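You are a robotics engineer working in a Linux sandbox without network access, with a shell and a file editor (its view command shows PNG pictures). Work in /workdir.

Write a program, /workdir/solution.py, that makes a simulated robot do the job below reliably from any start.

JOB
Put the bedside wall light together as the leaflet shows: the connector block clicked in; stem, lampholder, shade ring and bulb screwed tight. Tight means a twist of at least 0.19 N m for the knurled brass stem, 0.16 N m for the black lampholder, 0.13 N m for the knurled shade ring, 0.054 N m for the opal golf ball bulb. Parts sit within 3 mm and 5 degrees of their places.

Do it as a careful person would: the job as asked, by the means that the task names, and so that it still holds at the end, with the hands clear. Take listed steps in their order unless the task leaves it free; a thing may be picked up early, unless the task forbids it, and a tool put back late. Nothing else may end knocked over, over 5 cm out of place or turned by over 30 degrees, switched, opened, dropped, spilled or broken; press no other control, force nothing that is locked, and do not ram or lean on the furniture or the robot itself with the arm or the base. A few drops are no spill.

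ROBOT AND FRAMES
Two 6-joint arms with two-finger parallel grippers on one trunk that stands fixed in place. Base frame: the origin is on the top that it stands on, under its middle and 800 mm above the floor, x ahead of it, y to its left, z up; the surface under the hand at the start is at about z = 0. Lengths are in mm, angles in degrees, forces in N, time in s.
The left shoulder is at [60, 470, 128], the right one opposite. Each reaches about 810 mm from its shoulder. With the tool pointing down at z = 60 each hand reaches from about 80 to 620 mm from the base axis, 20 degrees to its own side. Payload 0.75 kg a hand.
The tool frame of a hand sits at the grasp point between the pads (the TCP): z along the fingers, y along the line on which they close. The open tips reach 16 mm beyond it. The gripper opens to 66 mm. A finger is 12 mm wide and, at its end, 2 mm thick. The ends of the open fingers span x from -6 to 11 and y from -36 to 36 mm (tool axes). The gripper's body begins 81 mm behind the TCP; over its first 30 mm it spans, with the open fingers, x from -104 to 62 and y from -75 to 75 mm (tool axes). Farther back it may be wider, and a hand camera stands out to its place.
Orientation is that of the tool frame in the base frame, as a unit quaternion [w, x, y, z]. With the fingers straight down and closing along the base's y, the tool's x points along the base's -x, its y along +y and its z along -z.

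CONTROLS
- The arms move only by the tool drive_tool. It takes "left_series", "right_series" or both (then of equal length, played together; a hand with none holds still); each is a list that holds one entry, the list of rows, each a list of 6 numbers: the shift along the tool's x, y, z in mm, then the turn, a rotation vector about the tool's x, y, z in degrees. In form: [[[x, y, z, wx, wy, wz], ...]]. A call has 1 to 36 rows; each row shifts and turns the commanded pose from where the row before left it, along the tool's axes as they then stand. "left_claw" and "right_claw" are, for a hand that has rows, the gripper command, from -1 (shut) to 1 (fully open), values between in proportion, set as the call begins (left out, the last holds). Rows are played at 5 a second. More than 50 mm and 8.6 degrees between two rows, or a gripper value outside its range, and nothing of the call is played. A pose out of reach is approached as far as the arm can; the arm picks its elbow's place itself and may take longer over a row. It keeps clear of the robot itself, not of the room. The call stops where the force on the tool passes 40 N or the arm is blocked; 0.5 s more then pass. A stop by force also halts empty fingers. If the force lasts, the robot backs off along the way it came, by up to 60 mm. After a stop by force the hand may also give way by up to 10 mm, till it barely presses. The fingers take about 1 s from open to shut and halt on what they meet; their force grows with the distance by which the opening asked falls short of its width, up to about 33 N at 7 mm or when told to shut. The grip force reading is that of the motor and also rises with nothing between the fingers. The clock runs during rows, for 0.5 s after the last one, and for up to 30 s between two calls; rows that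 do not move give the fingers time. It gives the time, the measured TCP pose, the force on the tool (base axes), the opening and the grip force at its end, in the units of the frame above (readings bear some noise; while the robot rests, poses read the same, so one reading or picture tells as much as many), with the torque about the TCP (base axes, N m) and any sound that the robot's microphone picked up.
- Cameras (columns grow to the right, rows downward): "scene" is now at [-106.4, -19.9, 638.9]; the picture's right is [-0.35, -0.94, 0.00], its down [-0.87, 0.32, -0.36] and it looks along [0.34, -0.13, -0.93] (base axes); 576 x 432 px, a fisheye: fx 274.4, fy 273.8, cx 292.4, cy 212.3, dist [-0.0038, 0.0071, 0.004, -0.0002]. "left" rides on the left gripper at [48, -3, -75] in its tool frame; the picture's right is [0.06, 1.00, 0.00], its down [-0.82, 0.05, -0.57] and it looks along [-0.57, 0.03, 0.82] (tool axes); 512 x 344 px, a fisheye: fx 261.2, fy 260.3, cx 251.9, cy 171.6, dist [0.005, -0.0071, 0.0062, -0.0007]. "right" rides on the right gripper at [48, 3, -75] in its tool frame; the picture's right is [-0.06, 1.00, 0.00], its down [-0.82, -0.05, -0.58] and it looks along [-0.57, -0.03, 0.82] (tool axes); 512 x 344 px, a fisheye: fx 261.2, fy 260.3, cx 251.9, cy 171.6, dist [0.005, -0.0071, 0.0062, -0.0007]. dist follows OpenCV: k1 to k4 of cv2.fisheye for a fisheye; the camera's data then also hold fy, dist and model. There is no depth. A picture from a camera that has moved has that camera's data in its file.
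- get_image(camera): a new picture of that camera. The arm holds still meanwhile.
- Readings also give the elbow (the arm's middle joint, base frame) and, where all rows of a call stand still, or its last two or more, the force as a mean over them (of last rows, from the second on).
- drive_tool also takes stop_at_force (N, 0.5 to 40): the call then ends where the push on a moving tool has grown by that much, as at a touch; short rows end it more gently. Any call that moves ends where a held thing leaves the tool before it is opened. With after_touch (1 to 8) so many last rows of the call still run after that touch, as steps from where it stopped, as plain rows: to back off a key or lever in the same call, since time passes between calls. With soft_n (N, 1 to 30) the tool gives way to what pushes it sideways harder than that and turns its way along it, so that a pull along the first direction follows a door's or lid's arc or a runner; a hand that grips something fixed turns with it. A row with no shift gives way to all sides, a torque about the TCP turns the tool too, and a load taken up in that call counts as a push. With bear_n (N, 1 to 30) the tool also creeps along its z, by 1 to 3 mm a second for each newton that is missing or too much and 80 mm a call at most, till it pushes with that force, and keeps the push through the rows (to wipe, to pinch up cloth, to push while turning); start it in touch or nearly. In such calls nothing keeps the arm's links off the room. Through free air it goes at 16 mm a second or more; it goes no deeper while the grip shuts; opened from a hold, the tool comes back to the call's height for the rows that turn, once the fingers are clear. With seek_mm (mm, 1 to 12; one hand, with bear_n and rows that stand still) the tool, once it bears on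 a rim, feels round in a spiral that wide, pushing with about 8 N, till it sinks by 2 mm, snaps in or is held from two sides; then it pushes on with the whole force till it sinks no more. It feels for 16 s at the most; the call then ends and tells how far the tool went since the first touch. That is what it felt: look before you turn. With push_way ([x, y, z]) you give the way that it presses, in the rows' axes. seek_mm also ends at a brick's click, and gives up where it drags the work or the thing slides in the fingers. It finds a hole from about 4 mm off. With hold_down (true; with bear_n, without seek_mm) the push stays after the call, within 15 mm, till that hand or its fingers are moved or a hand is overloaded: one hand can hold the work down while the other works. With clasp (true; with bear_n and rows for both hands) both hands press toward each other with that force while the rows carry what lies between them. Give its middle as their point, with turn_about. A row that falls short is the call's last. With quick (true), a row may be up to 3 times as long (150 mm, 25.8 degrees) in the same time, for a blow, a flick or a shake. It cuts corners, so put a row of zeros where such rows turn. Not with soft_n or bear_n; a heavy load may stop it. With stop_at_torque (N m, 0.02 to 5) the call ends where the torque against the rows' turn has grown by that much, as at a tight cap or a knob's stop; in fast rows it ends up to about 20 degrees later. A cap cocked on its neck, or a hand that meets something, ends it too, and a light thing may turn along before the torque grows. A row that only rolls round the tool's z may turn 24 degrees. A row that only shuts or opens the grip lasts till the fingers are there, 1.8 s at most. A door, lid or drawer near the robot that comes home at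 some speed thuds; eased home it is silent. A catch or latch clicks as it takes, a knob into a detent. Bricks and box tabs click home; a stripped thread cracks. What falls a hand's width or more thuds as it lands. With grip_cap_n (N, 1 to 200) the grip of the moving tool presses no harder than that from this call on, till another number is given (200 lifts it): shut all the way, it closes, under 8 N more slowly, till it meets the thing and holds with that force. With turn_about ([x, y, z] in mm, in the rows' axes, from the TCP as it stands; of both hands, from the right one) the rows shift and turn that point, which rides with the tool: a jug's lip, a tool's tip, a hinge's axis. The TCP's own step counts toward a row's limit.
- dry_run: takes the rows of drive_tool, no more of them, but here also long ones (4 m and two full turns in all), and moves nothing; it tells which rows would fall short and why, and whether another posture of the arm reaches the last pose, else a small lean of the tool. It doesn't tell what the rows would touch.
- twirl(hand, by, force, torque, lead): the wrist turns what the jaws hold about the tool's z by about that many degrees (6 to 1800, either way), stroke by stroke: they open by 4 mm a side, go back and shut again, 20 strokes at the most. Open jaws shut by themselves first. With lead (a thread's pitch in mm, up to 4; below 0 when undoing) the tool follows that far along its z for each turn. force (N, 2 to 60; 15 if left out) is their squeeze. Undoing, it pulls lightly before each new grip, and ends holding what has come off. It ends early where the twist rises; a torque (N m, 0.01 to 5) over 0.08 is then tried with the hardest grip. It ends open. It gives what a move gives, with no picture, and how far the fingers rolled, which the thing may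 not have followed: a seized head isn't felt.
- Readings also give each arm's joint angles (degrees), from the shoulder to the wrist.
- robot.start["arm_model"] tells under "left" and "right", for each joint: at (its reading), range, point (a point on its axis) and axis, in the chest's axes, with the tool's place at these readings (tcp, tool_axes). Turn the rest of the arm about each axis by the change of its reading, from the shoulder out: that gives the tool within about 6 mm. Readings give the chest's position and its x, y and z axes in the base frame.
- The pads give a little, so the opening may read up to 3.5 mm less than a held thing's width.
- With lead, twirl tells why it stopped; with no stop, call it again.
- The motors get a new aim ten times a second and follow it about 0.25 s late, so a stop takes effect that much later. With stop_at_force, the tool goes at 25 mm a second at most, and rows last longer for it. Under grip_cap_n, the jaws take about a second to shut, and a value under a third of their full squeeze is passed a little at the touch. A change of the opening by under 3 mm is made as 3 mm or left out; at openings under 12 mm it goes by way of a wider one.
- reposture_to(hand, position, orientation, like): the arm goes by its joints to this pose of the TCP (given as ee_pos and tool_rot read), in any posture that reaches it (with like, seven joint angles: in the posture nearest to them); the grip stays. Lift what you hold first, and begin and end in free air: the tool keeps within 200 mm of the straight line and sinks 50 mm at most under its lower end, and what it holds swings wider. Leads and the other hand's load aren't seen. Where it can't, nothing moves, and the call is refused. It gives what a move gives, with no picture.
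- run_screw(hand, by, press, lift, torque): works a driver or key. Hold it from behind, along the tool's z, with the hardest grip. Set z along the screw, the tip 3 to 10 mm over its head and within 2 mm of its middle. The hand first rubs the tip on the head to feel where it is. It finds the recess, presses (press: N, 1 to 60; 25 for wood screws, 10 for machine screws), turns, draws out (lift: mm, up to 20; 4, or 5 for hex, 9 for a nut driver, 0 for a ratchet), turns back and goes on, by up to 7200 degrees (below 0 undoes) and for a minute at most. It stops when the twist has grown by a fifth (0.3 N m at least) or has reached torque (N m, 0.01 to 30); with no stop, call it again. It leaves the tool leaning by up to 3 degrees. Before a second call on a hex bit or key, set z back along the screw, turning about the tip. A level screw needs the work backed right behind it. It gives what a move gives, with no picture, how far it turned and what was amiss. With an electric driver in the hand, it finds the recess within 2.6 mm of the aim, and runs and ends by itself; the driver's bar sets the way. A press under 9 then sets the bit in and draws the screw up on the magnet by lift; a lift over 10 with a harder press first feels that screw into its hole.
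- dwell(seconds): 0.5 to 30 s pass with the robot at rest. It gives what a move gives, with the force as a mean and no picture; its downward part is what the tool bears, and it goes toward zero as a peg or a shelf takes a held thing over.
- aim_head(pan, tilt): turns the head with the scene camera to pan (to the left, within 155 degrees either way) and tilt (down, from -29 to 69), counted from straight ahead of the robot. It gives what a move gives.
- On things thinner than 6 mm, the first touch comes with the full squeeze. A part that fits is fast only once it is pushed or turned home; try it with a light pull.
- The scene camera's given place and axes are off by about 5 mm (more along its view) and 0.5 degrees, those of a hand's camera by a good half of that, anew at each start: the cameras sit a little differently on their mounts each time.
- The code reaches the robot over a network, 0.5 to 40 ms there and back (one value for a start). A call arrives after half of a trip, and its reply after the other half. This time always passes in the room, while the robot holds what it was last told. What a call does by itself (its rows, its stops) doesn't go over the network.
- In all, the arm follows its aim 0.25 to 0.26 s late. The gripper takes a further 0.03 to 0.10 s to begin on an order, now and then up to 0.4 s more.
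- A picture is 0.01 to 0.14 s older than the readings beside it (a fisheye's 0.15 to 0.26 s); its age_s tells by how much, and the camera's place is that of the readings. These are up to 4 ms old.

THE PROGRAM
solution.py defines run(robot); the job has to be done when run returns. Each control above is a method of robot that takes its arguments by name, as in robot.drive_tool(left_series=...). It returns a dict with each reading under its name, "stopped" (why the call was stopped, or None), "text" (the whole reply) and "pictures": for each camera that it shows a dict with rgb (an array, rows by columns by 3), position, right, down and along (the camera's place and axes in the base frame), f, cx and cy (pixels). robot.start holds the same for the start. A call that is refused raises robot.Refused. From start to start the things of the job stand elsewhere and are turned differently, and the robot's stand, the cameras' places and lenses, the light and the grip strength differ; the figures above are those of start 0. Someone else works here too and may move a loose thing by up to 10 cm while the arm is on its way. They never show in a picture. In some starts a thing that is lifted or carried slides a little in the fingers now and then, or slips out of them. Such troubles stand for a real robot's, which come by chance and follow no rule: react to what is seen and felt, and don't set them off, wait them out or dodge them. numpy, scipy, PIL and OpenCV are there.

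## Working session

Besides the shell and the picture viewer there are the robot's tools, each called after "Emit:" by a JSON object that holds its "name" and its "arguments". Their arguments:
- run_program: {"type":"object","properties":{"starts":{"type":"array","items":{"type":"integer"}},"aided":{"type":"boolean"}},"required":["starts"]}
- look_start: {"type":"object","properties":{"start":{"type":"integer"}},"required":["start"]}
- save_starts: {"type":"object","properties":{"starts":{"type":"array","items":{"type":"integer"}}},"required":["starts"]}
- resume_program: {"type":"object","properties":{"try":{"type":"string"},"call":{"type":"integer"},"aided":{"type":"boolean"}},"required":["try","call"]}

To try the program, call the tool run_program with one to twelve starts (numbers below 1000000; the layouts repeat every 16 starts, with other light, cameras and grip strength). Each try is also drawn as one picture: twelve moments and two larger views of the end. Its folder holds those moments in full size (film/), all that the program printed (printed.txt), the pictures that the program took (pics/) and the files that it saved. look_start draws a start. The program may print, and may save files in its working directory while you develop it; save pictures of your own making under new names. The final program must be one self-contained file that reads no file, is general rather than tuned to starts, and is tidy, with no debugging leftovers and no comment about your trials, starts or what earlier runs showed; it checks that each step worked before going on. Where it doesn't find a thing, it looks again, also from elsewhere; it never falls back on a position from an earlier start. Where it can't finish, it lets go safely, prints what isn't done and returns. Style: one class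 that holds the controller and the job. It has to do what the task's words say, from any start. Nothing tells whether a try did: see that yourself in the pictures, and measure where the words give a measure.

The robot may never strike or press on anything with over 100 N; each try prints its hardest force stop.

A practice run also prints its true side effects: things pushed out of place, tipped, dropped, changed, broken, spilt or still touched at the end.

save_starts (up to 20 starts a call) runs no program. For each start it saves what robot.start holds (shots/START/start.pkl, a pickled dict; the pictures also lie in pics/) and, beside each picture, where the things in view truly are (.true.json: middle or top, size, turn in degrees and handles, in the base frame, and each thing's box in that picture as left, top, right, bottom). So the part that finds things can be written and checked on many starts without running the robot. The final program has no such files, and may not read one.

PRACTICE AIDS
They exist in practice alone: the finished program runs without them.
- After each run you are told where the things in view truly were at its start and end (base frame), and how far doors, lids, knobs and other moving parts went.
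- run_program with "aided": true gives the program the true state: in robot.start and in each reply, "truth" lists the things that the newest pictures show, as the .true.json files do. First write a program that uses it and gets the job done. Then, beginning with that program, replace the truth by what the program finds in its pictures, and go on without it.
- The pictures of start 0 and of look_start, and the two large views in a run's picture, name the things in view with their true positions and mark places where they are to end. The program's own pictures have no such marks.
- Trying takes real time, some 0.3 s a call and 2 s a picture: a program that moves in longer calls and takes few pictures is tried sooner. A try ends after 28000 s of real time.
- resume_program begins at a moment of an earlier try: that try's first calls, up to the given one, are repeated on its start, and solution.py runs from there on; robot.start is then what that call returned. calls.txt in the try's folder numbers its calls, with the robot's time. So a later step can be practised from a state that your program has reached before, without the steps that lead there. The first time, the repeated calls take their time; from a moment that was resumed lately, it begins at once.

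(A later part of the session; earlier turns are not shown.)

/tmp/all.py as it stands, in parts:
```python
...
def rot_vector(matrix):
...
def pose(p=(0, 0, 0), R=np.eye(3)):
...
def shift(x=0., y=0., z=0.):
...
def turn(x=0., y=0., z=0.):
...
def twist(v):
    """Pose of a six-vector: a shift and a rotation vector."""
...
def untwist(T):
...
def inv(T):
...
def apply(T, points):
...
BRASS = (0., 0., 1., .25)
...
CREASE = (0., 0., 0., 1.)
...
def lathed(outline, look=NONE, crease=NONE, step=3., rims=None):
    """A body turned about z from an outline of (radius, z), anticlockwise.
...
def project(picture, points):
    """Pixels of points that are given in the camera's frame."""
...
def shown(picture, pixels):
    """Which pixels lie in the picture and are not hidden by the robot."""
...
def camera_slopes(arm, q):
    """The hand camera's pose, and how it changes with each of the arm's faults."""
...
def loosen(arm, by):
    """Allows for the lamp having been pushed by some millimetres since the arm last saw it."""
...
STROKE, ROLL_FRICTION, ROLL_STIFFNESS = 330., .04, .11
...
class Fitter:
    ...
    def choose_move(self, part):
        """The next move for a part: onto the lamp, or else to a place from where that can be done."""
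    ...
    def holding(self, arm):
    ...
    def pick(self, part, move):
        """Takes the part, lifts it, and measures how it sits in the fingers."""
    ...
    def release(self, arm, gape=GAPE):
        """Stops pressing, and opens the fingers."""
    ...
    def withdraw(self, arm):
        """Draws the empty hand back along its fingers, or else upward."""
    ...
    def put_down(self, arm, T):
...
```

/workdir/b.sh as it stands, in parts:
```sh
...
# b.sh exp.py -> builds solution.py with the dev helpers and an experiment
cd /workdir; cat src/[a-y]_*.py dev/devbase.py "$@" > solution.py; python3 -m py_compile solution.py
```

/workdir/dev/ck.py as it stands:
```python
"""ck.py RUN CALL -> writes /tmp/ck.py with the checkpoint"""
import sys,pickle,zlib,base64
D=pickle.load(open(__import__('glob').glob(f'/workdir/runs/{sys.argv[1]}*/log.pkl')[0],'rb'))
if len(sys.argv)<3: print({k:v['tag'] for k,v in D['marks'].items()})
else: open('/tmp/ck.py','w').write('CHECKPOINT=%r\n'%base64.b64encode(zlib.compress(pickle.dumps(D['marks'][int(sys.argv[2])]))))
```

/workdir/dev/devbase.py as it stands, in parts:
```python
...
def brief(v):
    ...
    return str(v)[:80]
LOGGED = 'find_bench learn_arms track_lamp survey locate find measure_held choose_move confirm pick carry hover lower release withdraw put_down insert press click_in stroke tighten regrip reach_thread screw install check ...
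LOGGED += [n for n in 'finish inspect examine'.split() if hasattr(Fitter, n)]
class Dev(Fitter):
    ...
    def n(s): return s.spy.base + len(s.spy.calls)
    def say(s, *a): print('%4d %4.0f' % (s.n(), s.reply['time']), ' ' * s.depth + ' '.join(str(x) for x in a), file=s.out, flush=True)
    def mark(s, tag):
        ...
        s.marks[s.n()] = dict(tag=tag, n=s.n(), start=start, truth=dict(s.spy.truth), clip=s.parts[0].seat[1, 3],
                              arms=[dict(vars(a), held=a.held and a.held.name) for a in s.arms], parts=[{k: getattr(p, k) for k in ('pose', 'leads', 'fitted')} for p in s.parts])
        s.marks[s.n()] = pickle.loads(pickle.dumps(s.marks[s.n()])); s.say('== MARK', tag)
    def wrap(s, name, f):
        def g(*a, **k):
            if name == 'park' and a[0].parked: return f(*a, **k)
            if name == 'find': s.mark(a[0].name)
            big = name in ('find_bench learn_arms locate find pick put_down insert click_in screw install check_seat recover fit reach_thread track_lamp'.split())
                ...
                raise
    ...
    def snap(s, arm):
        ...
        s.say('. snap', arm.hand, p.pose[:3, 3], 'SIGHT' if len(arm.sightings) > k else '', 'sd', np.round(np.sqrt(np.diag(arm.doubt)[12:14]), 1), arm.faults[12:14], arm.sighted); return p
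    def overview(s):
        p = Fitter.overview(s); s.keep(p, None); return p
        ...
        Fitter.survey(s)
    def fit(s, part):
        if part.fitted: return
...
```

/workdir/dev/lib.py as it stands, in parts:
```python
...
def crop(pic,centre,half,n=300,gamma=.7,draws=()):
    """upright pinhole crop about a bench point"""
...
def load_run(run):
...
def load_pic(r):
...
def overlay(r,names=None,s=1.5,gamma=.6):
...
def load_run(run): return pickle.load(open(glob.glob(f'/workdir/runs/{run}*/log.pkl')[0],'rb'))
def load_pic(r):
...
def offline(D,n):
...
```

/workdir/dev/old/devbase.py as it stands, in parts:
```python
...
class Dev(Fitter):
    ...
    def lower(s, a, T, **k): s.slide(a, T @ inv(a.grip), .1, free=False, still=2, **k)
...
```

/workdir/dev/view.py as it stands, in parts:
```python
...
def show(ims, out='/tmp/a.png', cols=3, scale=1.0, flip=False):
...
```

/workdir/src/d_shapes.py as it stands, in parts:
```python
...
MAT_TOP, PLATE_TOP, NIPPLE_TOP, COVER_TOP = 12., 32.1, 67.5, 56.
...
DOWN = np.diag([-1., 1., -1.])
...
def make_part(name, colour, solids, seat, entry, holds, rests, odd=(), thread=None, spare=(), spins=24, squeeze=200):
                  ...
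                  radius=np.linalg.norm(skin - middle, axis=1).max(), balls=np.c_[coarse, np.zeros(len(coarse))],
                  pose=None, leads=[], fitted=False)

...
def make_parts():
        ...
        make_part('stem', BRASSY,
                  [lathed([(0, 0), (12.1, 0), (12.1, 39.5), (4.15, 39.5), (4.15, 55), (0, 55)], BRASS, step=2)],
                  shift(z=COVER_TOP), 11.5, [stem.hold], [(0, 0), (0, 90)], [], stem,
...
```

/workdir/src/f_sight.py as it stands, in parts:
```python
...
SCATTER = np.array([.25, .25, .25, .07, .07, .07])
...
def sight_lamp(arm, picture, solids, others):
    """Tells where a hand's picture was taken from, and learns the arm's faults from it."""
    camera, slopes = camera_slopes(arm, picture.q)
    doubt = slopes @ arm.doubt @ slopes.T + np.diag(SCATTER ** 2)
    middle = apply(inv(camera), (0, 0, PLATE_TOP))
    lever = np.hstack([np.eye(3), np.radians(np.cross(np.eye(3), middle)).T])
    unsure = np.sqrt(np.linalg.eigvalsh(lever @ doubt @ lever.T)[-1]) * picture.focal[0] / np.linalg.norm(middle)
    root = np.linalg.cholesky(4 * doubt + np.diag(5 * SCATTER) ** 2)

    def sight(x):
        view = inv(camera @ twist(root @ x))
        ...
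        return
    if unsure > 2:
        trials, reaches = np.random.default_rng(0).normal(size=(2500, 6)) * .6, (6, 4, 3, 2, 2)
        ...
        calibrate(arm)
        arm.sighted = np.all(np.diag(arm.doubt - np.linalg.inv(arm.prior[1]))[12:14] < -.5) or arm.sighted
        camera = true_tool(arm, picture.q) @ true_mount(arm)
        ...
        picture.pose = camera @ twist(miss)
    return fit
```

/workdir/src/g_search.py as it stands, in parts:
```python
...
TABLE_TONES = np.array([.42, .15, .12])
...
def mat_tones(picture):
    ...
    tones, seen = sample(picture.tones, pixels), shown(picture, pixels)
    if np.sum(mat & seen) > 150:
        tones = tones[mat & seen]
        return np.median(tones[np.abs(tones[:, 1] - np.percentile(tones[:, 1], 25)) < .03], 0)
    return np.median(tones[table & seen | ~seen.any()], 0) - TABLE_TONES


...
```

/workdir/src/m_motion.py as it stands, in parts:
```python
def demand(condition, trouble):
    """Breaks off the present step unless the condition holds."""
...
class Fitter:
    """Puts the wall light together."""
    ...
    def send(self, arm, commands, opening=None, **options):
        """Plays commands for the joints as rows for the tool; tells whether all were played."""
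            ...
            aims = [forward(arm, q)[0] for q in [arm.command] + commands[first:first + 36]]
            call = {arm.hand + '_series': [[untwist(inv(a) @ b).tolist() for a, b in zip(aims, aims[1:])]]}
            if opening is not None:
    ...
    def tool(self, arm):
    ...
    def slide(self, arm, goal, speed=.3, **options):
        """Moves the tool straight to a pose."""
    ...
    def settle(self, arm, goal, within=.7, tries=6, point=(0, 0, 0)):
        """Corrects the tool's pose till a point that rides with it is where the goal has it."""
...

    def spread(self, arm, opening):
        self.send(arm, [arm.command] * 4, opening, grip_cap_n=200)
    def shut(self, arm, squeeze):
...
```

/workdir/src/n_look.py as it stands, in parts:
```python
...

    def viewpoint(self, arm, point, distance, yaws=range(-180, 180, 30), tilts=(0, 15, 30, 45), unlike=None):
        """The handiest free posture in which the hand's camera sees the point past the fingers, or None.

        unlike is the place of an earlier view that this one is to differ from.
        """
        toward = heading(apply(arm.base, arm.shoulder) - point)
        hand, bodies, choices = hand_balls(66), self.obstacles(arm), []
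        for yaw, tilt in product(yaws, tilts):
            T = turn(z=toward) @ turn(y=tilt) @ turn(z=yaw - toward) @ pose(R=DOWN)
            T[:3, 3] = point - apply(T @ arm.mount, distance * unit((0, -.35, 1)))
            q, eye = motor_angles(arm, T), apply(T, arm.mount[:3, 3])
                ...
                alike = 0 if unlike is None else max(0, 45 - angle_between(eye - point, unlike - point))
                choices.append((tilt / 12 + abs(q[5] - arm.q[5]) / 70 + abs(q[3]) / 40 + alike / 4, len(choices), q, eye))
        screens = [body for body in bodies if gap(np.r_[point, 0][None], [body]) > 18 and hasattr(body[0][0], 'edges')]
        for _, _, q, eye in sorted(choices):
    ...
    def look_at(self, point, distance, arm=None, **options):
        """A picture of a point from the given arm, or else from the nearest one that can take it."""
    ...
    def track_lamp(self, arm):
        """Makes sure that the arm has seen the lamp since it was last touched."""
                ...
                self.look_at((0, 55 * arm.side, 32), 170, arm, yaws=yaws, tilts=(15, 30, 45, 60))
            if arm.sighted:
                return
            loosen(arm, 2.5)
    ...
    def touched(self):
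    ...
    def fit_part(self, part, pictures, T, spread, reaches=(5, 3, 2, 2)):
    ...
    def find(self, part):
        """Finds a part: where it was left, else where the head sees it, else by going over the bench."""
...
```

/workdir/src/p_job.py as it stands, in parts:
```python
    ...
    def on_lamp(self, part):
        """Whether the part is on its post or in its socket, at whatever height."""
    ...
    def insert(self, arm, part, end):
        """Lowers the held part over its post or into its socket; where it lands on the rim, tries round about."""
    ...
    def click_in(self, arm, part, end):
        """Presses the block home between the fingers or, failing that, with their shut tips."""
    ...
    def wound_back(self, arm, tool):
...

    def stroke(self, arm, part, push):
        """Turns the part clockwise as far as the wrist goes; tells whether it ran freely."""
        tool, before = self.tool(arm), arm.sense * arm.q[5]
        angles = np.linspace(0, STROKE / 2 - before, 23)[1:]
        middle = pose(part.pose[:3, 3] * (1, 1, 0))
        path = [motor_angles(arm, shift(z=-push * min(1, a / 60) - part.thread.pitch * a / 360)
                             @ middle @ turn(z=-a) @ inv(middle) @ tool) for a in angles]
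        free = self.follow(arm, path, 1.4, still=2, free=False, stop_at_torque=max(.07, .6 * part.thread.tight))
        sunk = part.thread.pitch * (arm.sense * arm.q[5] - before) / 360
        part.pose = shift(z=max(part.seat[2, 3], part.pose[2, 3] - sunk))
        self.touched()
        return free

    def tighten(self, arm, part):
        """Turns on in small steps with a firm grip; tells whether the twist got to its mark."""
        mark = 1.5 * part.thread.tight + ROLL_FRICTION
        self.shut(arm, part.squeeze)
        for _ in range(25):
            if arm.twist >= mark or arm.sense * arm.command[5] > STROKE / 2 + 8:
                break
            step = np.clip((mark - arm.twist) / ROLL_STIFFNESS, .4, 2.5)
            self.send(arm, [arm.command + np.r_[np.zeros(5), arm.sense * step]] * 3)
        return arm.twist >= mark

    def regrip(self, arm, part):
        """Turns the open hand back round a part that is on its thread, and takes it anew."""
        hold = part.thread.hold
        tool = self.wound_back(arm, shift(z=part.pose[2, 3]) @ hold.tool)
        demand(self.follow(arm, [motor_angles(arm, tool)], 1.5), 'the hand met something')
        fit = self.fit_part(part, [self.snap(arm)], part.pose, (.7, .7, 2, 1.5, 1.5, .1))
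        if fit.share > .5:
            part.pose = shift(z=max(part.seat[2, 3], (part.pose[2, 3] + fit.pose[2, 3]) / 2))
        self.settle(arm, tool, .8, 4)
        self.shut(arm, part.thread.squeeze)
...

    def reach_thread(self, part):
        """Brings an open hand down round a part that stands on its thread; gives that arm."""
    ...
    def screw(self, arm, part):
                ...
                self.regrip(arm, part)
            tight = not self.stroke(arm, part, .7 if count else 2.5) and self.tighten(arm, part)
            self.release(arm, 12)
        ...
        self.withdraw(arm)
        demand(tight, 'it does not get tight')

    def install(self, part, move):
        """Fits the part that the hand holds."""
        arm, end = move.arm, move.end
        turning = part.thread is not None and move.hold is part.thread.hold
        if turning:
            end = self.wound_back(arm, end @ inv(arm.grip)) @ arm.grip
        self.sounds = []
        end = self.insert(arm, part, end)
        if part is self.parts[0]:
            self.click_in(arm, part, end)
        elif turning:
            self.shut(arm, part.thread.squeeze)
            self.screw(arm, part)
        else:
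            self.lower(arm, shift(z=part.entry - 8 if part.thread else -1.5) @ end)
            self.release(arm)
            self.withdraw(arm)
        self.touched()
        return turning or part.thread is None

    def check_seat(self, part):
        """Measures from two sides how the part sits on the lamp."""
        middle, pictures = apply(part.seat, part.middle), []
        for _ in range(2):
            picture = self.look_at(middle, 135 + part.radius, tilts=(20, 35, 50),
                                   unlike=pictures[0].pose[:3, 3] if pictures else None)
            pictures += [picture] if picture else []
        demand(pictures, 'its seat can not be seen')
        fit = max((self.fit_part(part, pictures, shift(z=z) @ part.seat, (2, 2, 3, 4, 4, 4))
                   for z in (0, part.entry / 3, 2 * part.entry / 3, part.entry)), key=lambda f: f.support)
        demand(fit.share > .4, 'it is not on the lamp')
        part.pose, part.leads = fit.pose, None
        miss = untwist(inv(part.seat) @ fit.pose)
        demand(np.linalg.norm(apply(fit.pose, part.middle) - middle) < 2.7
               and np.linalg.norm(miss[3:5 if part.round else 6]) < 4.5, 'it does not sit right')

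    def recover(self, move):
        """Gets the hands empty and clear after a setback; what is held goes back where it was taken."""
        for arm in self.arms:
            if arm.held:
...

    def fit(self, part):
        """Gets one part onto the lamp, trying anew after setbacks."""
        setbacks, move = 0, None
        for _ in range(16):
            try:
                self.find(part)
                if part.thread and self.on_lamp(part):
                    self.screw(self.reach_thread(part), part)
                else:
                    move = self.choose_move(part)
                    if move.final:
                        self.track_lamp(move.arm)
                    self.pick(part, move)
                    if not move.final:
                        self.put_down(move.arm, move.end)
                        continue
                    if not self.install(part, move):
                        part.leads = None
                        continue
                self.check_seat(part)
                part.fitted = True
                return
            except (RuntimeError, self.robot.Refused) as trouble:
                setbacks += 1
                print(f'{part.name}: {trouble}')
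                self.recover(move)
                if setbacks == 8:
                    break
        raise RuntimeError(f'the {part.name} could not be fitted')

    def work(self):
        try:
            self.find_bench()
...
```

```bash
cd /workdir; python3 - <<'E'
import re
def sub(p,a,b):
    s=open(p).read(); assert s.count(a)==1,(p,a,s.count(a)); open(p,'w').write(s.replace(a,b))
sub('src/f_sight.py','''    camera, slopes = camera_slopes(arm, picture.q)
    doubt = slopes @ arm.doubt @ slopes.T + np.diag(SCATTER ** 2)
    middle = apply(inv(camera), (0, 0, PLATE_TOP))
    lever = np.hstack([np.eye(3), np.radians(np.cross(np.eye(3), middle)).T])
    unsure = np.sqrt(np.linalg.eigvalsh(lever @ doubt @ lever.T)[-1]) * picture.focal[0] / np.linalg.norm(middle)
    root = np.linalg.cholesky(4 * doubt + np.diag(5 * SCATTER) ** 2)
''','''    camera, slopes = camera_slopes(arm, picture.q)
    middle = apply(inv(camera), (0, 0, PLATE_TOP))
    lever = np.hstack([np.eye(3), np.radians(np.cross(np.eye(3), middle)).T]) @ slopes
    root = np.linalg.cholesky(4 * slopes @ arm.doubt @ slopes.T + np.diag(5.4 * SCATTER) ** 2)

    def unsure():
        return np.sqrt(np.linalg.eigvalsh(lever @ arm.doubt @ lever.T)[-1])
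''')
sub('src/f_sight.py','    if unsure > 2:','    if unsure() * picture.focal[0] / np.linalg.norm(middle) > 1.8:')
sub('src/f_sight.py',"arm.sighted = np.all(np.diag(arm.doubt - np.linalg.inv(arm.prior[1]))[12:14] < -.5) or arm.sighted","arm.sighted = arm.sighted or unsure() < .55")
sub('src/f_sight.py',"    return fit\n","")
sub('src/n_look.py','''            if arm.sighted:
                loosen(arm, 1.5)''','''            if arm.sightings:
                loosen(arm, 1.5)''')
sub('src/g_search.py','''    if np.sum(mat & seen) > 150:
        tones = tones[mat & seen]
        return np.median(tones[np.abs(tones[:, 1] - np.percentile(tones[:, 1], 25)) < .03], 0)
    return np.median(tones[table & seen | ~seen.any()], 0) - TABLE_TONES
''','''    if np.sum(mat & seen) < 150 and np.any(table & seen):
        return np.median(tones[table & seen], 0) - TABLE_TONES
    tones = tones[mat & seen if np.any(mat & seen) else mat]
    return np.median(tones[np.abs(tones[:, 1] - np.sort(tones[:, 1])[len(tones) // 4]) < .03], 0)
''')
sub('src/n_look.py','''tilts=(0, 15, 30, 45), unlike=None):''','''tilts=(0, 15, 30, 45), unlike=None,
                  across=False):''')
sub('src/n_look.py','''        unlike is the place of an earlier view that this one is to differ from.
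''','''        unlike is the place of an earlier view that this one is to differ from; across asks
        for a low view across the pattress, in which the lamp stands out against the mat.
''')
sub('src/n_look.py','''        for yaw, tilt in product(yaws, tilts):
            T = turn(z=toward) @ turn(y=tilt) @ turn(z=yaw - toward) @ pose(R=DOWN)
''','''        for yaw, tilt, lean in product(yaws, tilts, toward + np.array((0, -30, 30) if across else (0,))):
            T = turn(z=lean) @ turn(y=tilt) @ turn(z=yaw - lean) @ pose(R=DOWN)
''')
sub('src/n_look.py','''                choices.append((tilt / 12 + abs(q[5] - arm.q[5]) / 70 + abs(q[3]) / 40 + alike / 4, len(choices), q, eye))
''','''                awkward = tilt / 12 + abs(q[5] - arm.q[5]) / 70 + abs(q[3]) / 40
                sideways = min(.8, abs(eye[0] - point[0]) / (eye[2] - point[2])) if across else 0
                choices.append((awkward + alike / 4 - 10 * sideways, len(choices), q, eye))
''')
sub('src/m_motion.py',"untwist(inv(a) @ b).tolist()","untwist(inv(a) @ b).round(5).tolist()")
sub('src/m_motion.py','''    def spread(self''','''    def roll(self, arm, angle, pace, **options):
        """Rolls the hand clockwise, or back, to an angle of the wrist, by so many degrees a row."""
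        goal = np.r_[arm.command[:5], arm.sense * angle]
        rows = int(abs(goal[5] - arm.command[5]) / pace) + 1
        return self.send(arm, list(np.linspace(arm.command, goal, rows + 1)[1:]), **options)

    def spread(self''')
s=open('src/p_job.py').read()
a=s.index('    def stroke('); b=s.index('    def reach_thread(')
s=s[:a]+'''    def stroke(self, arm, part, push):
        """Turns the part clockwise as far as the wrist goes, in a grip that slips before the thread is strained."""
        self.slide(arm, shift(z=-push - part.thread.pitch / 2) @ self.tool(arm), .2, still=0, free=False)
        self.roll(arm, STROKE / 2, 15, stop_at_torque=2 * part.thread.tight + .1)
        part.pose = shift(z=max(part.seat[2, 3], part.pose[2, 3] - part.thread.pitch * STROKE / 360))
        self.touched()
        return self.reply['stopped'] or arm.twist > ROLL_FRICTION + .03

    def tighten(self, arm, part):
        """Turns on in small steps with a firm grip; tells whether the twist got to its mark."""
        mark, twists = 1.5 * part.thread.tight + ROLL_FRICTION, []
        self.shut(arm, part.squeeze)
        while len(twists) < 20 and arm.twist < mark and arm.sense * arm.command[5] < arm.limits[5, 1] - 1:
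            step = np.clip((mark - arm.twist) / ROLL_STIFFNESS, .4, 2.5)
            self.roll(arm, arm.sense * arm.command[5] + step, step / 2.5)
            twists.append(arm.twist)
            if len(twists) > 2 and max(twists[-2:]) < ROLL_FRICTION + .03:
                break
        return arm.twist >= mark

    def regrip(self, arm, part):
        """Turns the open hand back round a part that is on its thread, and takes it anew."""
        hold = part.thread.hold
        demand(self.roll(arm, -STROKE / 2, 23.5), 'the hand met something')
        fit = self.fit_part(part, [self.snap(arm)], part.pose, (.5, .5, 2.5, 1, 1, .1))
        if fit.share > .45:
            part.pose = shift(z=max(part.seat[2, 3], (part.pose[2, 3] + fit.pose[2, 3]) / 2))
        self.settle(arm, self.wound_back(arm, part.pose @ hold.tool), .8, 4)
        self.shut(arm, part.thread.squeeze)
        arm.width = hold.width
        demand(self.holding(arm), 'it is no longer on its thread')

'''+s[b:]
s=s.replace("tight = not self.stroke(arm, part, .7 if count else 2.5) and self.tighten(arm, part)","tight = self.stroke(arm, part, .3 if count else 2) and self.tighten(arm, part)")
s=s.replace('''        demand(tight, 'it does not get tight')
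''','''        demand(tight, 'it does not get tight')
        part.secured = True
''')
a=s.index('    def install('); b=s.index('    def recover(')
s=s[:a]+'''    def install(self, part, move):
        """Fits the part that the hand holds."""
        arm, end = move.arm, move.end
        turning = part.thread is not None and move.hold is part.thread.hold
        if turning:
            end = self.wound_back(arm, end @ inv(arm.grip)) @ arm.grip
        self.sounds = []
        end = self.insert(arm, part, end)
        if part is self.parts[0]:
            self.click_in(arm, part, end)
        elif turning:
            self.shut(arm, part.thread.squeeze)
            self.screw(arm, part)
        else:
            self.lower(arm, shift(z=part.entry - 8 if part.thread else -1.5) @ end)
            self.release(arm)
            self.withdraw(arm)
            part.secured = part.thread is None
        self.touched()

    def inspect(self, part):
        """Measures from two sides how a part sits on the lamp; tells whether it is there."""
        middle, pictures = apply(part.seat, part.middle), []
        for _ in range(2):
            picture = self.look_at(middle, 125 + part.radius, tilts=(20, 35, 50), across=True,
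                                   unlike=pictures[0].pose[:3, 3] if pictures else None)
            pictures += [picture] if picture else []
        demand(pictures, 'its seat can not be seen')
        fit = max((self.fit_part(part, pictures, shift(z=z) @ part.seat, (2, 2, 3, 4, 4, 4))
                   for z in (0, part.entry / 3, 2 * part.entry / 3, part.entry)), key=lambda f: f.support)
        part.pose = fit.pose
        return fit.share > .35 and self.on_lamp(part)

    def seated(self, part):
        miss = apply(part.pose, part.middle) - apply(part.seat, part.middle)
        turned = rot_vector(part.seat[:3, :3].T @ part.pose[:3, :3])
        return np.linalg.norm(miss) < 2.7 and np.linalg.norm(turned[:2 if part.round else 3]) < 4.5

'''+s[b:]
a=s.index('    def fit('); b=s.index('    def work(')
s=s[:a]+'''    def fit(self, part):
        """Gets one part onto the lamp, trying anew after setbacks."""
        setbacks, move = 0, None
        for _ in range(24):
            try:
                if part.pose is None or not self.on_lamp(part) or not self.inspect(part):
                    part.secured = False
                    self.find(part)
                if part.secured and self.seated(part):
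                    part.fitted = True
                    return
                part.secured = False
                if part.thread and self.on_lamp(part):
                    self.screw(self.reach_thread(part), part)
                    continue
                move = self.choose_move(part)
                if move.final:
                    self.track_lamp(move.arm)
                self.pick(part, move)
                if move.final:
                    self.install(part, move)
                else:
                    self.put_down(move.arm, move.end)
            except (RuntimeError, self.robot.Refused) as trouble:
                setbacks += 1
                print(f'{part.name}: {trouble}')
                self.recover(move)
                if setbacks == 8:
                    break
        raise RuntimeError(f'the {part.name} could not be fitted')

'''+s[b:]
open('src/p_job.py','w').write(s)
sub('src/d_shapes.py','leads=[], fitted=False','leads=[], secured=False, fitted=False')
sub('src/d_shapes.py','''(4.15, 55), (0, 55)], BRASS, step=2)],''','''(4.15, 55), (0, 55)], BRASS, step=2,
                          rims={2: (BRASS, CREASE), 4: (BRASS, CREASE)})],''')
s=open('dev/devbase.py').read()
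s=s.replace("check_seat","inspect").replace("'finish inspect examine'","'finish examine'").replace("('pose', 'leads', 'fitted')","('pose', 'leads', 'fitted', 'secured')")
s=s.replace("if name == 'find': s.mark(a[0].name)","if name in ('find', 'inspect'): s.mark(name + ' ' + a[0].name)")
s=s.replace("    def overview(s):","""    def fit_part(s, part, pictures, T, spread, *a):
        f = Fitter.fit_part(s, part, pictures, T, spread, *a)
        if spread[0] <= 2: s.say('  fit', part.name, brief(T), '->', brief(f.pose), '%.2f of %d' % (f.share, f.count))
        return f
    def roll(s, arm, angle, pace, **k):
        r = Fitter.roll(s, arm, angle, pace, **k)
        if pace < 5: s.say('  roll to %.1f at %.1f tw %.2f' % (angle, arm.sense * arm.q[5], arm.twist))
        return r
    def overview(s):""")
s=s.replace("    def say(s, *a):","    fails = 3\n    def recover(s, move):\n        s.fails -= 1; Fitter.recover(s, move)\n        if s.fails <= 0: s.mark('stop'); raise RuntimeError('dev: too many setbacks')\n    def say(s, *a):")
open('dev/devbase.py','w').write(s)
E
python3 dev/ck.py 013 165; ./b.sh /tmp/ck.py
```

```text
(no output)
```

Emit:
{"name": "resume_program", "arguments": {"try": "013_start0", "call": 165, "aided": true}}

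```text
start 0: the program ran to its end; ended at 637 s after 176 calls; force stops 0; side effects: sconce holder is still touched; picture: runs/014_start0/film.png
truly, at the start (base frame, mm): brass wall light cover middle [245.0, 200.0, 25.0], turned -90.0 degrees; brass lampholder cup middle [325.0, 123.0, 20.0], turned -23.0 degrees; enamel dish shade middle [305.0, -205.0, 25.0], turned -90.0 degrees; lever connector block middle [151.0, 187.0, 19.0], turned -117.0 degrees; knurled brass stem middle [154.0, 0.0, 25.0], turned -1.0 degrees; black lampholder middle [361.0, 205.0, 31.0], turned 139.0 degrees; knurled shade ring middle [261.0, -323.0, 19.0], turned -8.0 degrees; opal golf ball bulb middle [370.0, -323.0, 30.0], turned 170.0 degrees; arbor press ram middle [475.0, -330.0, 190.0], slid to -0.0 (shut 0.0, open 40.0); fluted dowel middle [475.0, -330.0, 82.0], slid to 0.0 (shut 0.0, open 25.0); arbor press lever middle [525.0, -378.0, 308.0], turned to -0.0 degrees (shut 0.0, open 100.0); oak wall light pattress middle [260.0, -10.0, 40.0], turned -90.0 degrees; dowel joint block middle [475.0, -330.0, 50.0], turned -90.0 degrees; wall kit board middle [260.0, -10.0, 14.0], turned -90.0 degrees; bedside wall light leaflet middle [524.0, 12.0, 133.0], turned -90.0 degrees; glue gun switch middle [250.0, -620.0, 149.0], turned to -8.0 degrees (shut -8.0, open 8.0)
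truly, at the end (base frame, mm): brass wall light cover middle [260.0, -12.0, 43.0], turned -91.0 degrees; brass lampholder cup middle [261.0, -12.0, 104.0], turned -38.0 degrees; enamel dish shade middle [305.0, -206.0, 25.0], turned -90.0 degrees; knurled brass stem middle [260.0, -11.0, 83.0], turned 131.0 degrees; black lampholder middle [24.0, 59.0, 19.0], turned -141.0 degrees; knurled shade ring middle [261.0, -324.0, 19.0], turned -8.0 degrees; opal golf ball bulb middle [370.0, -323.0, 30.0], turned 172.0 degrees; drill driver chuck middle [337.0, 410.0, 208.0], turned to -0.0 degrees (shut 0.0, open 360.0); glue gun switch middle [250.0, -620.0, 149.0], turned to -8.0 degrees (shut -8.0, open 8.0); oak wall light pattress middle [260.0, -11.0, 40.0], turned -91.0 degrees; wall kit board middle [260.0, -11.0, 14.0], turned -90.0 degrees
truly, parts that move: arbor press ram slides from 0 (shut) to 40 (open) mm: -0 at the start, -0 to -0 on the way, -0 at the end; fluted dowel slides from 0 (shut) to 25 (open) mm: 0 at the start, 0 to 0 on the way, 0 at the end; arbor press lever turns from 0 (shut) to 100 (open) degrees: -0 at the start, -0 to -0 on the way, -0 at the end; glue gun switch turns from -8 (shut) to 8 (open) degrees: -8 at the start, -8 to -8 on the way, -8 at the end; drill driver chuck turns from 0 (shut) to 360 (open) degrees: -0 at the start, -0 to -0 on the way, -0 at the end; laser level switch turns from -8 (shut) to 8 (open) degrees: -8 at the start, -8 to -8 on the way, -8 at the end; drill driver battery release button slides from 0 (shut) to 4 (open) mm: -0 at the start, -0 to -0 on the way, -0 at the end; glue gun trigger slides from 0 (shut) to 12 (open) mm: -0 at the start, -0 to -0 on the way, -0 at the end
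connector block: fitted
brass cover: fitted
stem: fitted
cup: fitted
lampholder: it slipped out of the fingers
lampholder: no hand can take it where it lies
lampholder: no hand can take it where it lies
Stopped: dev: too many setbacks.
Not done: lampholder, shade, shade ring, bulb.
```

```bash
cd /workdir; cat > dev/l.sh <<'E'
#!/bin/bash
# l.sh RUN FROM TO : log lines between call numbers, without the noise
awk -v a=${2:-0} -v b=${3:-99999} '$1+0>=a && $1+0<=b && $1 ~ /^[0-9]+$/' /workdir/runs/$1*/log.txt | grep -v -E "${X:-snap|- park|track_lamp|> (pick|install|find|locate|insert)|< (find|pick|install|insert|put_down|screw|fit)|- (withdraw|survey|release)}" | sed -E 's/ +/ /g; s/\[ /[/g' | cut -c1-${W:-190}
E
chmod +x dev/l.sh; dev/l.sh 014 178
```

```text
 178 328 - shut [l [-104.1 101.9 44.9] t1 r-7 o23.6 F[2.7 -5.0 0.5] tw0.00] 
 180 330 - measure_held fit(0.79 of 45 x[-4.1 -0.0 2.8 0.2 1.5 -0.0]) stem: mine [-103.5 100.7 65.2] t2.6 ERR [0.5 -1.3 -2.8] t0 y32 grip <[-1.7 -0.2 35.2] t178.8 h180> 
 183 340 - measure_held fit(0.66 of 44 x[-0.4 -0.0 0.1 0.1 -0.7 -0.0]) stem: mine [-0.5 1.4 110.9] t0.5 ERR [0.5 1.4 -2.1] t2 y-161 grip <[-2.4 -0.3 35.4] t179.4 h180> 
 183 340 - carry [l [-0.4 -1.4 118.8] t1 r-165 foot [-0.6 1.6 83.4] t0.5 o23.6 F[-4.2 11.5 -2.8] tw-0.03] 
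 187 344 - hover [l [-0.3 -2.7 104.8] t1 r-165 foot [-0.4 -0.1 69.4] t0.0 o23.6 F[-0.9 2.0 -3.9] tw0.02] 
 188 346 - lower <[0.6 0.4 64.0] t0.1 h92> [l [0.7 -2.2 99.3] t1 r-165 foot [0.6 0.4 64.0] t0.1 o23.6 F[-3.9 9.2 0.0] tw0.05] 
 189 348 - shut [l [1.0 -2.8 97.5] t0 r-165 foot [1.0 -0.2 62.1] t0.2 o23.9 F[2.5 -1.7 2.4] tw0.00] 
 189 348 > screw left stem
 191 355 - stroke False [l [1.7 -1.7 93.9] t1 r164 o23.9 F[1.4 -1.7 6.9] tw0.04] 
 195 361 fit stem <[0.0 0.0 62.6] t0.0 h0> -> <[0.6 0.6 59.3] t1.3 h0> 0.45 of 105
 198 366 - shut [l [-0.6 -0.0 96.8] t0 r-165 o24.2 F[5.0 -12.0 -0.5] tw-0.03] 
 198 366 - regrip [l [-0.6 -0.0 96.8] t0 r-165 o24.2 F[5.0 -12.0 -0.5] tw-0.03] stem: mine [0.0 0.0 90.1] t0.0 ERR [0.0 0.0 2.1] t0 y-133 
 200 373 - stroke False [l [-0.9 0.9 95.6] t1 r164 o24.2 F[-0.8 2.8 0.0] tw0.04] 
 204 379 fit stem <[0.0 0.0 61.2] t0.0 h0> -> <[1.0 0.0 60.1] t1.0 h-0> 0.50 of 102
 208 385 - shut [l [0.7 0.7 93.4] t0 r-164 o23.9 F[1.0 -2.8 7.6] tw0.04] 
 208 385 - regrip [l [0.7 0.7 93.4] t0 r-164 o23.9 F[1.0 -2.8 7.6] tw0.04] stem: mine [0.0 0.0 88.2] t0.0 ERR [0.0 0.0 1.2] t0 y-102 
 210 391 - stroke False [l [0.8 0.9 90.9] t0 r164 o23.9 F[2.6 -4.7 5.6] tw0.02] 
 214 397 fit stem <[0.0 0.0 59.3] t0.0 h0> -> <[1.4 0.4 59.2] t1.5 h-0> 0.53 of 96
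 218 403 - shut [l [0.5 0.2 94.3] t1 r-165 o24.2 F[2.1 -4.7 0.4] tw-0.02] 
 218 403 - regrip [l [0.5 0.2 94.3] t1 r-165 o24.2 F[2.1 -4.7 0.4] tw-0.02] stem: mine [0.0 0.0 86.7] t0.0 ERR [0.0 0.0 0.7] t0 y-69 
 220 409 - stroke False [l [0.8 0.6 93.2] t1 r164 o24.2 F[1.2 -4.1 0.1] tw0.01] 
 224 415 fit stem <[0.0 0.0 57.8] t0.0 h0> -> <[0.6 0.7 58.1] t0.7 h-0> 0.51 of 102
 228 422 - shut [l [-0.0 -0.1 90.2] t0 r-165 o24.2 F[4.5 -9.4 0.3] tw0.00] 
 228 422 - regrip [l [-0.0 -0.1 90.2] t0 r-165 o24.2 F[4.5 -9.4 0.3] tw0.00] stem: mine [0.0 0.0 85.5] t0.0 ERR [0.0 0.0 1.5] t0 y-38 
 230 429 - stroke True [l [0.2 0.7 89.9] t0 r164 o24.2 F[-3.5 11.8 -0.1] tw0.12] 
 231 431 - shut [l [0.2 0.8 89.8] t0 r164 o23.6 F[1.2 1.2 3.0] tw0.17] 
 232 432 roll to 166.4 at 165.0 tw 0.23
 233 433 roll to 167.3 at 166.2 tw 0.23
 234 434 roll to 168.2 at 166.9 tw 0.29
 235 435 roll to 168.6 at 167.0 tw 0.29
 236 436 roll to 169.0 at 167.7 tw 0.26
 237 437 roll to 169.6 at 168.1 tw 0.31
 238 438 roll to 170.0 at 168.2 tw 0.30
 239 440 roll to 170.4 at 168.6 tw 0.32
 240 441 roll to 170.8 at 168.9 tw 0.27
 241 442 roll to 171.3 at 169.5 tw 0.32
 242 443 roll to 171.7 at 169.8 tw 0.36
 242 443 - tighten True [l [0.6 0.5 89.9] t0 r170 o23.6 F[-0.1 2.6 2.0] tw0.36] 
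 246 449 == MARK inspect stem
 246 449 > inspect stem
 250 458 fit stem <[0.0 0.0 56.0] t0.0 h0> -> <[-0.1 0.1 56.6] t0.1 h-0> 0.62 of 213
 250 458 fit stem <[0.0 0.0 59.8] t0.0 h0> -> <[-0.4 0.2 56.7] t1.7 h0> 0.65 of 211
 250 458 fit stem <[0.0 0.0 63.7] t0.0 h0> -> <[1.1 0.4 60.5] t1.0 h-0> 0.45 of 212
 250 458 fit stem <[0.0 0.0 67.5] t0.0 h0> -> <[1.2 0.6 63.2] t0.1 h-0> 0.37 of 212
 250 458 < inspect True stem: mine [0.5 0.0 84.1] t1.7 ERR [0.5 0.0 1.1] t0 y131 
 250 458 > fit cup
 250 458 == MARK find cup
 256 475 < locate True cup: mine [64.2 133.9 20.1] t0.0 ERR [1.6 -0.2 0.1] t0 y-23 
 256 475 - choose_move move(left tilt 0 w 44 final True <[64.2 133.9 12.1] t0.0 h-60> -> <[0.0 0.0 96.0] t0.0 h-75>) 
 258 482 - confirm (<[64.4 134.0 12.3] t0.2 h-60>,0.3) [l [65.9 129.9 79.1] t1 r2 o65.7 F[-0.9 2.6 2.6] tw-0.01] cup: mine [64.4 134.1 20.3] t0.2 ERR [1.7 -0.1 0.3] t0 y-23 
 261 485 - confirm (<[64.6 133.5 12.8] t0.3 h-60>,0.8) [l [65.2 132.3 47.7] t0 r2 o65.7 F[-4.5 5.2 -0.1] tw-0.03] cup: mine [64.6 133.5 20.8] t0.3 ERR [2.0 -0.7 0.8] t0 y-23 
 264 491 - shut [l [64.6 131.8 32.9] t1 r2 o42.5 F[-1.6 1.8 3.9] tw0.02] 
 266 493 - measure_held fit(0.80 of 112 x[1.1 -0.1 0.6 -0.0 0.5 -0.0]) cup: mine [62.9 134.5 47.6] t1.2 ERR [1.3 0.4 0.6] t0 y-23 grip <[2.5 -0.1 20.7] t179.7 h-180> 
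 268 497 - measure_held fit(0.71 of 112 x[0.0 -0.0 -0.0 0.0 -0.2 -0.0]) cup: mine [-0.5 -0.2 147.6] t1.3 ERR [-0.5 0.8 0.6] t2 y-38 grip <[2.5 -0.1 20.7] t179.9 h-180> 
 268 497 - carry [l [0.2 -2.3 160.3] t1 r3 foot [-0.4 -0.4 139.6] t1.3 o42.5 F[2.5 -5.5 3.0] tw-0.01] 
 276 505 - hover [l [-0.3 -1.0 134.1] t0 r3 foot [-1.1 1.4 113.4] t0.4 o42.5 F[-2.7 9.0 -2.6] tw-0.01] 
 277 507 - lower <[0.0 -0.1 107.6] t0.2 h-75> [l [0.7 -2.4 128.3] t0 r3 foot [0.0 -0.1 107.6] t0.2 o42.5 F[0.2 -0.1 2.1] tw0.00] 
 278 510 - lower <[0.3 -0.4 96.9] t0.1 h-75> [l [1.0 -2.7 117.6] t0 r3 foot [0.3 -0.4 96.9] t0.1 o42.5 F[-0.1 1.5 4.6] tw-0.02] 
 282 516 == MARK inspect cup
 282 516 > inspect cup
 286 522 fit cup <[0.0 0.0 96.0] t0.0 h0> -> <[-0.0 -0.9 96.3] t0.4 h0> 0.63 of 302
 286 522 fit cup <[0.0 0.0 101.0] t0.0 h0> -> <[-0.0 -0.9 96.4] t0.5 h0> 0.63 of 302
 286 522 fit cup <[0.0 0.0 106.0] t0.0 h0> -> <[-0.9 -1.4 105.4] t3.6 h0> 0.26 of 295
 286 522 fit cup <[0.0 0.0 111.0] t0.0 h0> -> <[0.0 -0.8 108.4] t3.6 h0> 0.22 of 301
 286 522 < inspect True cup: mine [0.0 -0.9 104.4] t0.5 ERR [-1.0 0.0 0.4] t0 y-38 
 286 522 > fit lampholder
 286 522 == MARK find lampholder
 292 539 < locate True lampholder: mine [97.4 216.2 30.9] t101.2 ERR [0.2 -0.5 -0.1] t102 y140 
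 292 539 - choose_move move(left tilt 70 w 27 final False <[116.3 200.6 35.7] t101.2 h140> -> <[-105.0 150.0 12.0] t0.0 h-15>) cpu 4
 294 548 - confirm (<[116.3 201.2 36.1] t102.2 h140>,0.7) [l [59.5 231.2 72.3] t34 r124 o66.0 F[3.4 -5.6 -2.3] tw0.07] lampholder: mine [97.6 216.9 30.9] t102.2 ERR [0.4 0.2 -0.1] t102 y140 
 296 550 - confirm (<[116.3 201.2 36.4] t102.6 h140>,0.1) [l [71.5 228.8 56.4] t35 r118 o66.0 F[-1.0 -0.2 3.6] tw0.02] lampholder: mine [97.6 216.9 30.9] t102.6 ERR [0.4 0.1 -0.1] t102 y140 
 300 558 - shut [l [82.7 226.9 34.2] t35 r111 o26.4 F[-0.7 0.9 3.4] tw-0.00] 
 302 560 - measure_held fit(0.80 of 83 x[1.0 0.1 0.5 -0.0 -0.2 0.1]) lampholder: mine [98.1 216.5 59.5] t102.4 ERR [1.9 -0.2 0.5] t102 y146 grip <[37.7 0.0 21.4] t109.7 h180> 
 302 560 > put_down left <[-105.0 150.0 12.0] t0.0 h-15>
 305 573 - measure_held fit(0.84 of 88 x[0.1 0.1 0.1 0.0 0.9 -0.1]) lampholder: mine [-104.9 151.8 67.3] t1.2 ERR [1.8 1.6 0.3] t0 y178 grip <[37.9 0.0 21.2] t108.8 h180> 
 305 573 - carry [l [-112.1 153.5 85.1] t70 r-151 foot [-105.3 152.0 42.3] t1.2 o26.4 F[1.1 0.1 3.0] tw-0.01] 
 307 576 - hover [l [-111.9 151.6 61.2] t71 r-157 foot [-104.3 149.7 18.5] t0.1 o26.4 F[0.1 1.0 3.3] tw-0.02] 
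 308 578 - lower <[-104.4 149.6 12.7] t0.2 h-15> [l [-112.2 151.4 55.4] t71 r-158 foot [-104.4 149.6 12.7] t0.2 o26.4 F[1.5 3.1 7.1] tw-0.08] 
 312 584 == MARK find lampholder
 316 595 < locate True lampholder: mine [-105.8 148.3 37.8] t0.0 ERR [0.8 0.1 0.8] t0 y178 
 316 595 - choose_move move(left tilt 0 w 27 final True <[-105.8 148.3 12.8] t0.0 h-75> -> <[0.0 0.0 99.0] t0.0 h-75>) 
 318 598 - confirm (<[-105.8 148.9 13.5] t0.4 h-75>,0.8) [l [-105.4 147.9 105.2] t0 r-4 o66.0 F[-0.4 6.8 -0.1] tw0.01] lampholder: mine [-105.6 148.8 38.5] t0.4 ERR [1.0 0.6 1.5] t0 y178 
 320 599 - confirm (<[-105.8 148.8 13.8] t0.4 h-75>,0.5) [l [-106.1 148.3 83.8] t0 r-3 o66.0 F[0.8 -0.8 4.0] tw0.02] lampholder: mine [-105.9 149.0 38.8] t0.4 ERR [0.7 0.8 1.8] t0 y178 
 325 608 - shut [l [-105.9 148.1 61.6] t1 r-4 o25.7 F[1.6 -2.9 -0.2] tw-0.03] 
 327 610 - measure_held fit(0.97 of 45 x[0.0 -0.1 0.3 0.1 0.2 -0.0]) lampholder: mine [-106.6 147.8 68.3] t0.4 ERR [-0.0 1.6 1.3] t0 y178 grip <[1.2 -0.3 48.1] t179.6 h-180> 
 328 610 !! stopped in row 9 (left hand): the held thing left the tool; the commanded pose is now the measured one | thud
 328 612 XX carry it slipped out of the fingers [l [-94.7 126.8 167.4] t1 r-22 o0.0 F[1.2 -0.9 0.8] tw-0.03]
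 328 612 > recover move(left tilt 0 w 27 final True <[-105.8 148.3 12.8] t0.0 h-75> -> <[0.0 0.0 99.0] t0.0 h-75>)
 332 619 < recover 
 332 619 == MARK find lampholder
 336 626 < locate True lampholder: mine [-236.3 67.9 18.6] t102.0 ERR [-0.1 2.0 -0.4] t102 y-141 
 336 626 XX choose_move no hand can take it where it lies
 336 626 > recover move(left tilt 0 w 27 final True <[-105.8 148.3 12.8] t0.0 h-75> -> <[0.0 0.0 99.0] t0.0 h-75>)
 336 626 < recover 
 336 626 == MARK find lampholder
 340 630 < locate True lampholder: mine [-236.2 68.1 18.5] t102.8 ERR [1.0 2.2 -0.5] t102 y-141 
 340 630 XX choose_move no hand can take it where it lies
 340 630 > recover move(left tilt 0 w 27 final True <[-105.8 148.3 12.8] t0.0 h-75> -> <[0.0 0.0 99.0] t0.0 h-75>)
 340 630 == MARK stop
 340 630 XX recover dev: too many setbacks
 341 637 cpu 24.549029022
```

```bash
cd /workdir; cat > /tmp/t.py <<'E'
exec(open('/workdir/dev/lib.py').read())
D=load_run('014'); ims=[]
s=offline(D,336)
for r in D['pics'][-4:]:
    print(r.n,r.hand); p=load_pic(r); im=overlay(r,['lampholder'],1.4,.5)
    ims.append(im)
r=D['pics'][-5]; print(r.n,r.hand); ims[2]=overlay(r,['lampholder'],1.4,.5)
show(ims,cols=2)
E
python3 /tmp/t.py
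```

```text
334 left
336 left
338 left
340 left
327 left
```

View /tmp/a.png

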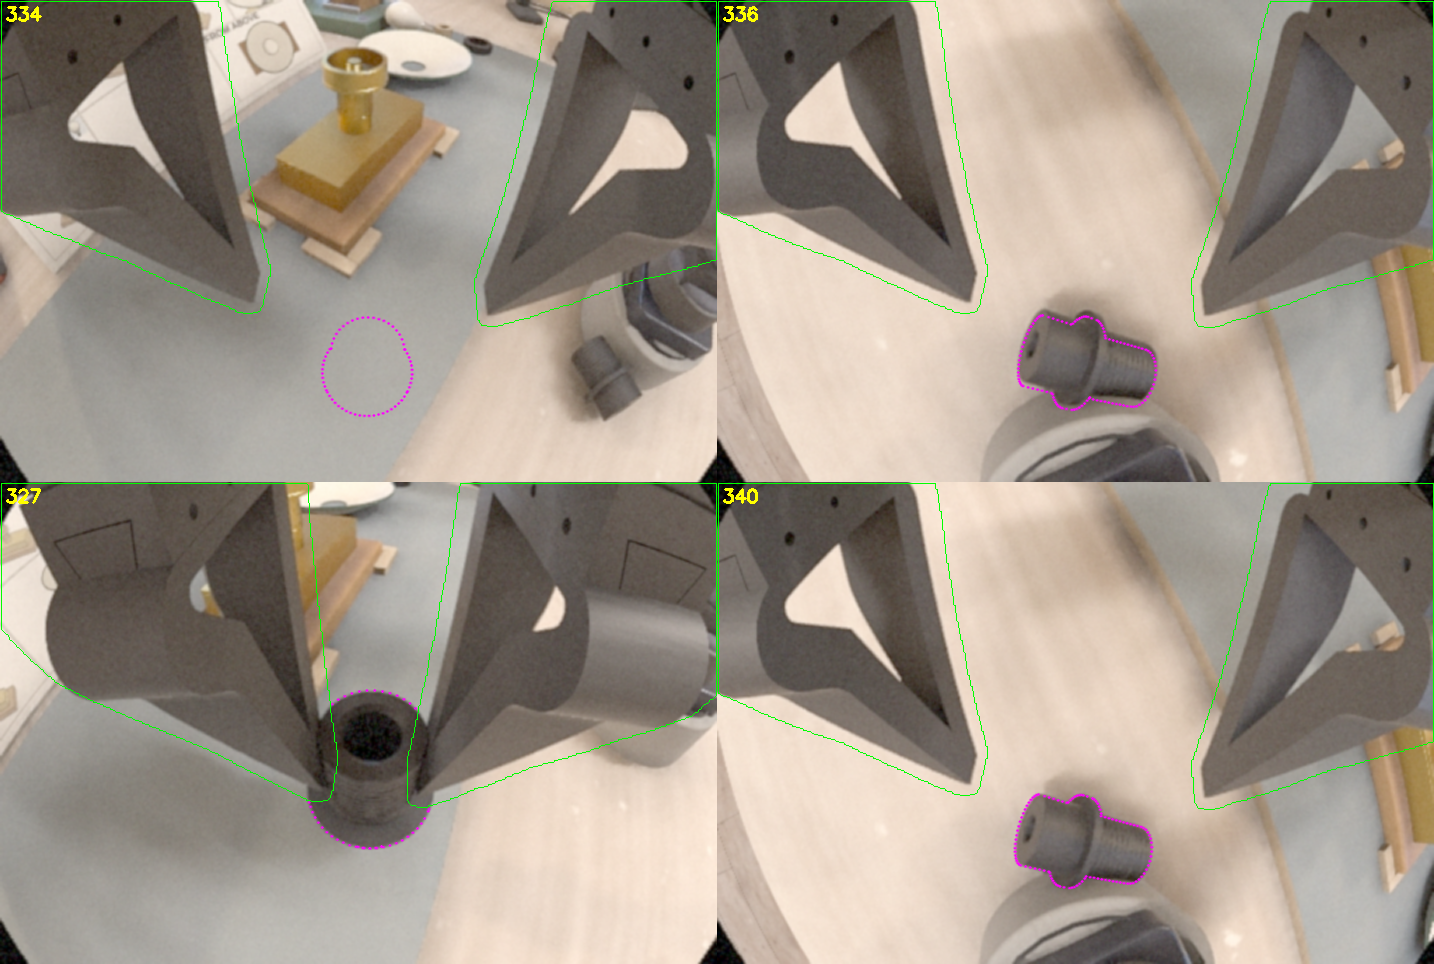

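```bash
cd /workdir; cat > /tmp/t.py <<'E'
exec(open('/workdir/dev/lib.py').read())
D=load_run('014'); ims=[]
s=offline(D,336); B=s.arms[0].base@twist(np.r_[s.arms[0].faults[12:14],0,0,0,0]); print(B[:3,3])
M=[lathed([(0,0),(45,0),(45,50),(36,50),(36,110),(28,110),(28,500),(0,500)],CREASE,CREASE)]
for r in D['pics']:
    if r.hand=='scene': continue
    p=load_pic(r); c=apply(inv(p.pose),apply(B,(0,0,60)))
    if c[2]>0 and shown(p,project(p,c[None]))[0]: print(r.n,end=' '); ims.append(crop(p,apply(B,(0,0,60)),110,400,.5,[(M,B)]))
show(ims[:8],cols=4)
E
python3 /tmp/t.py
```

```text
[-262.45   14.19    0.  ]
169 250 316 334 
```

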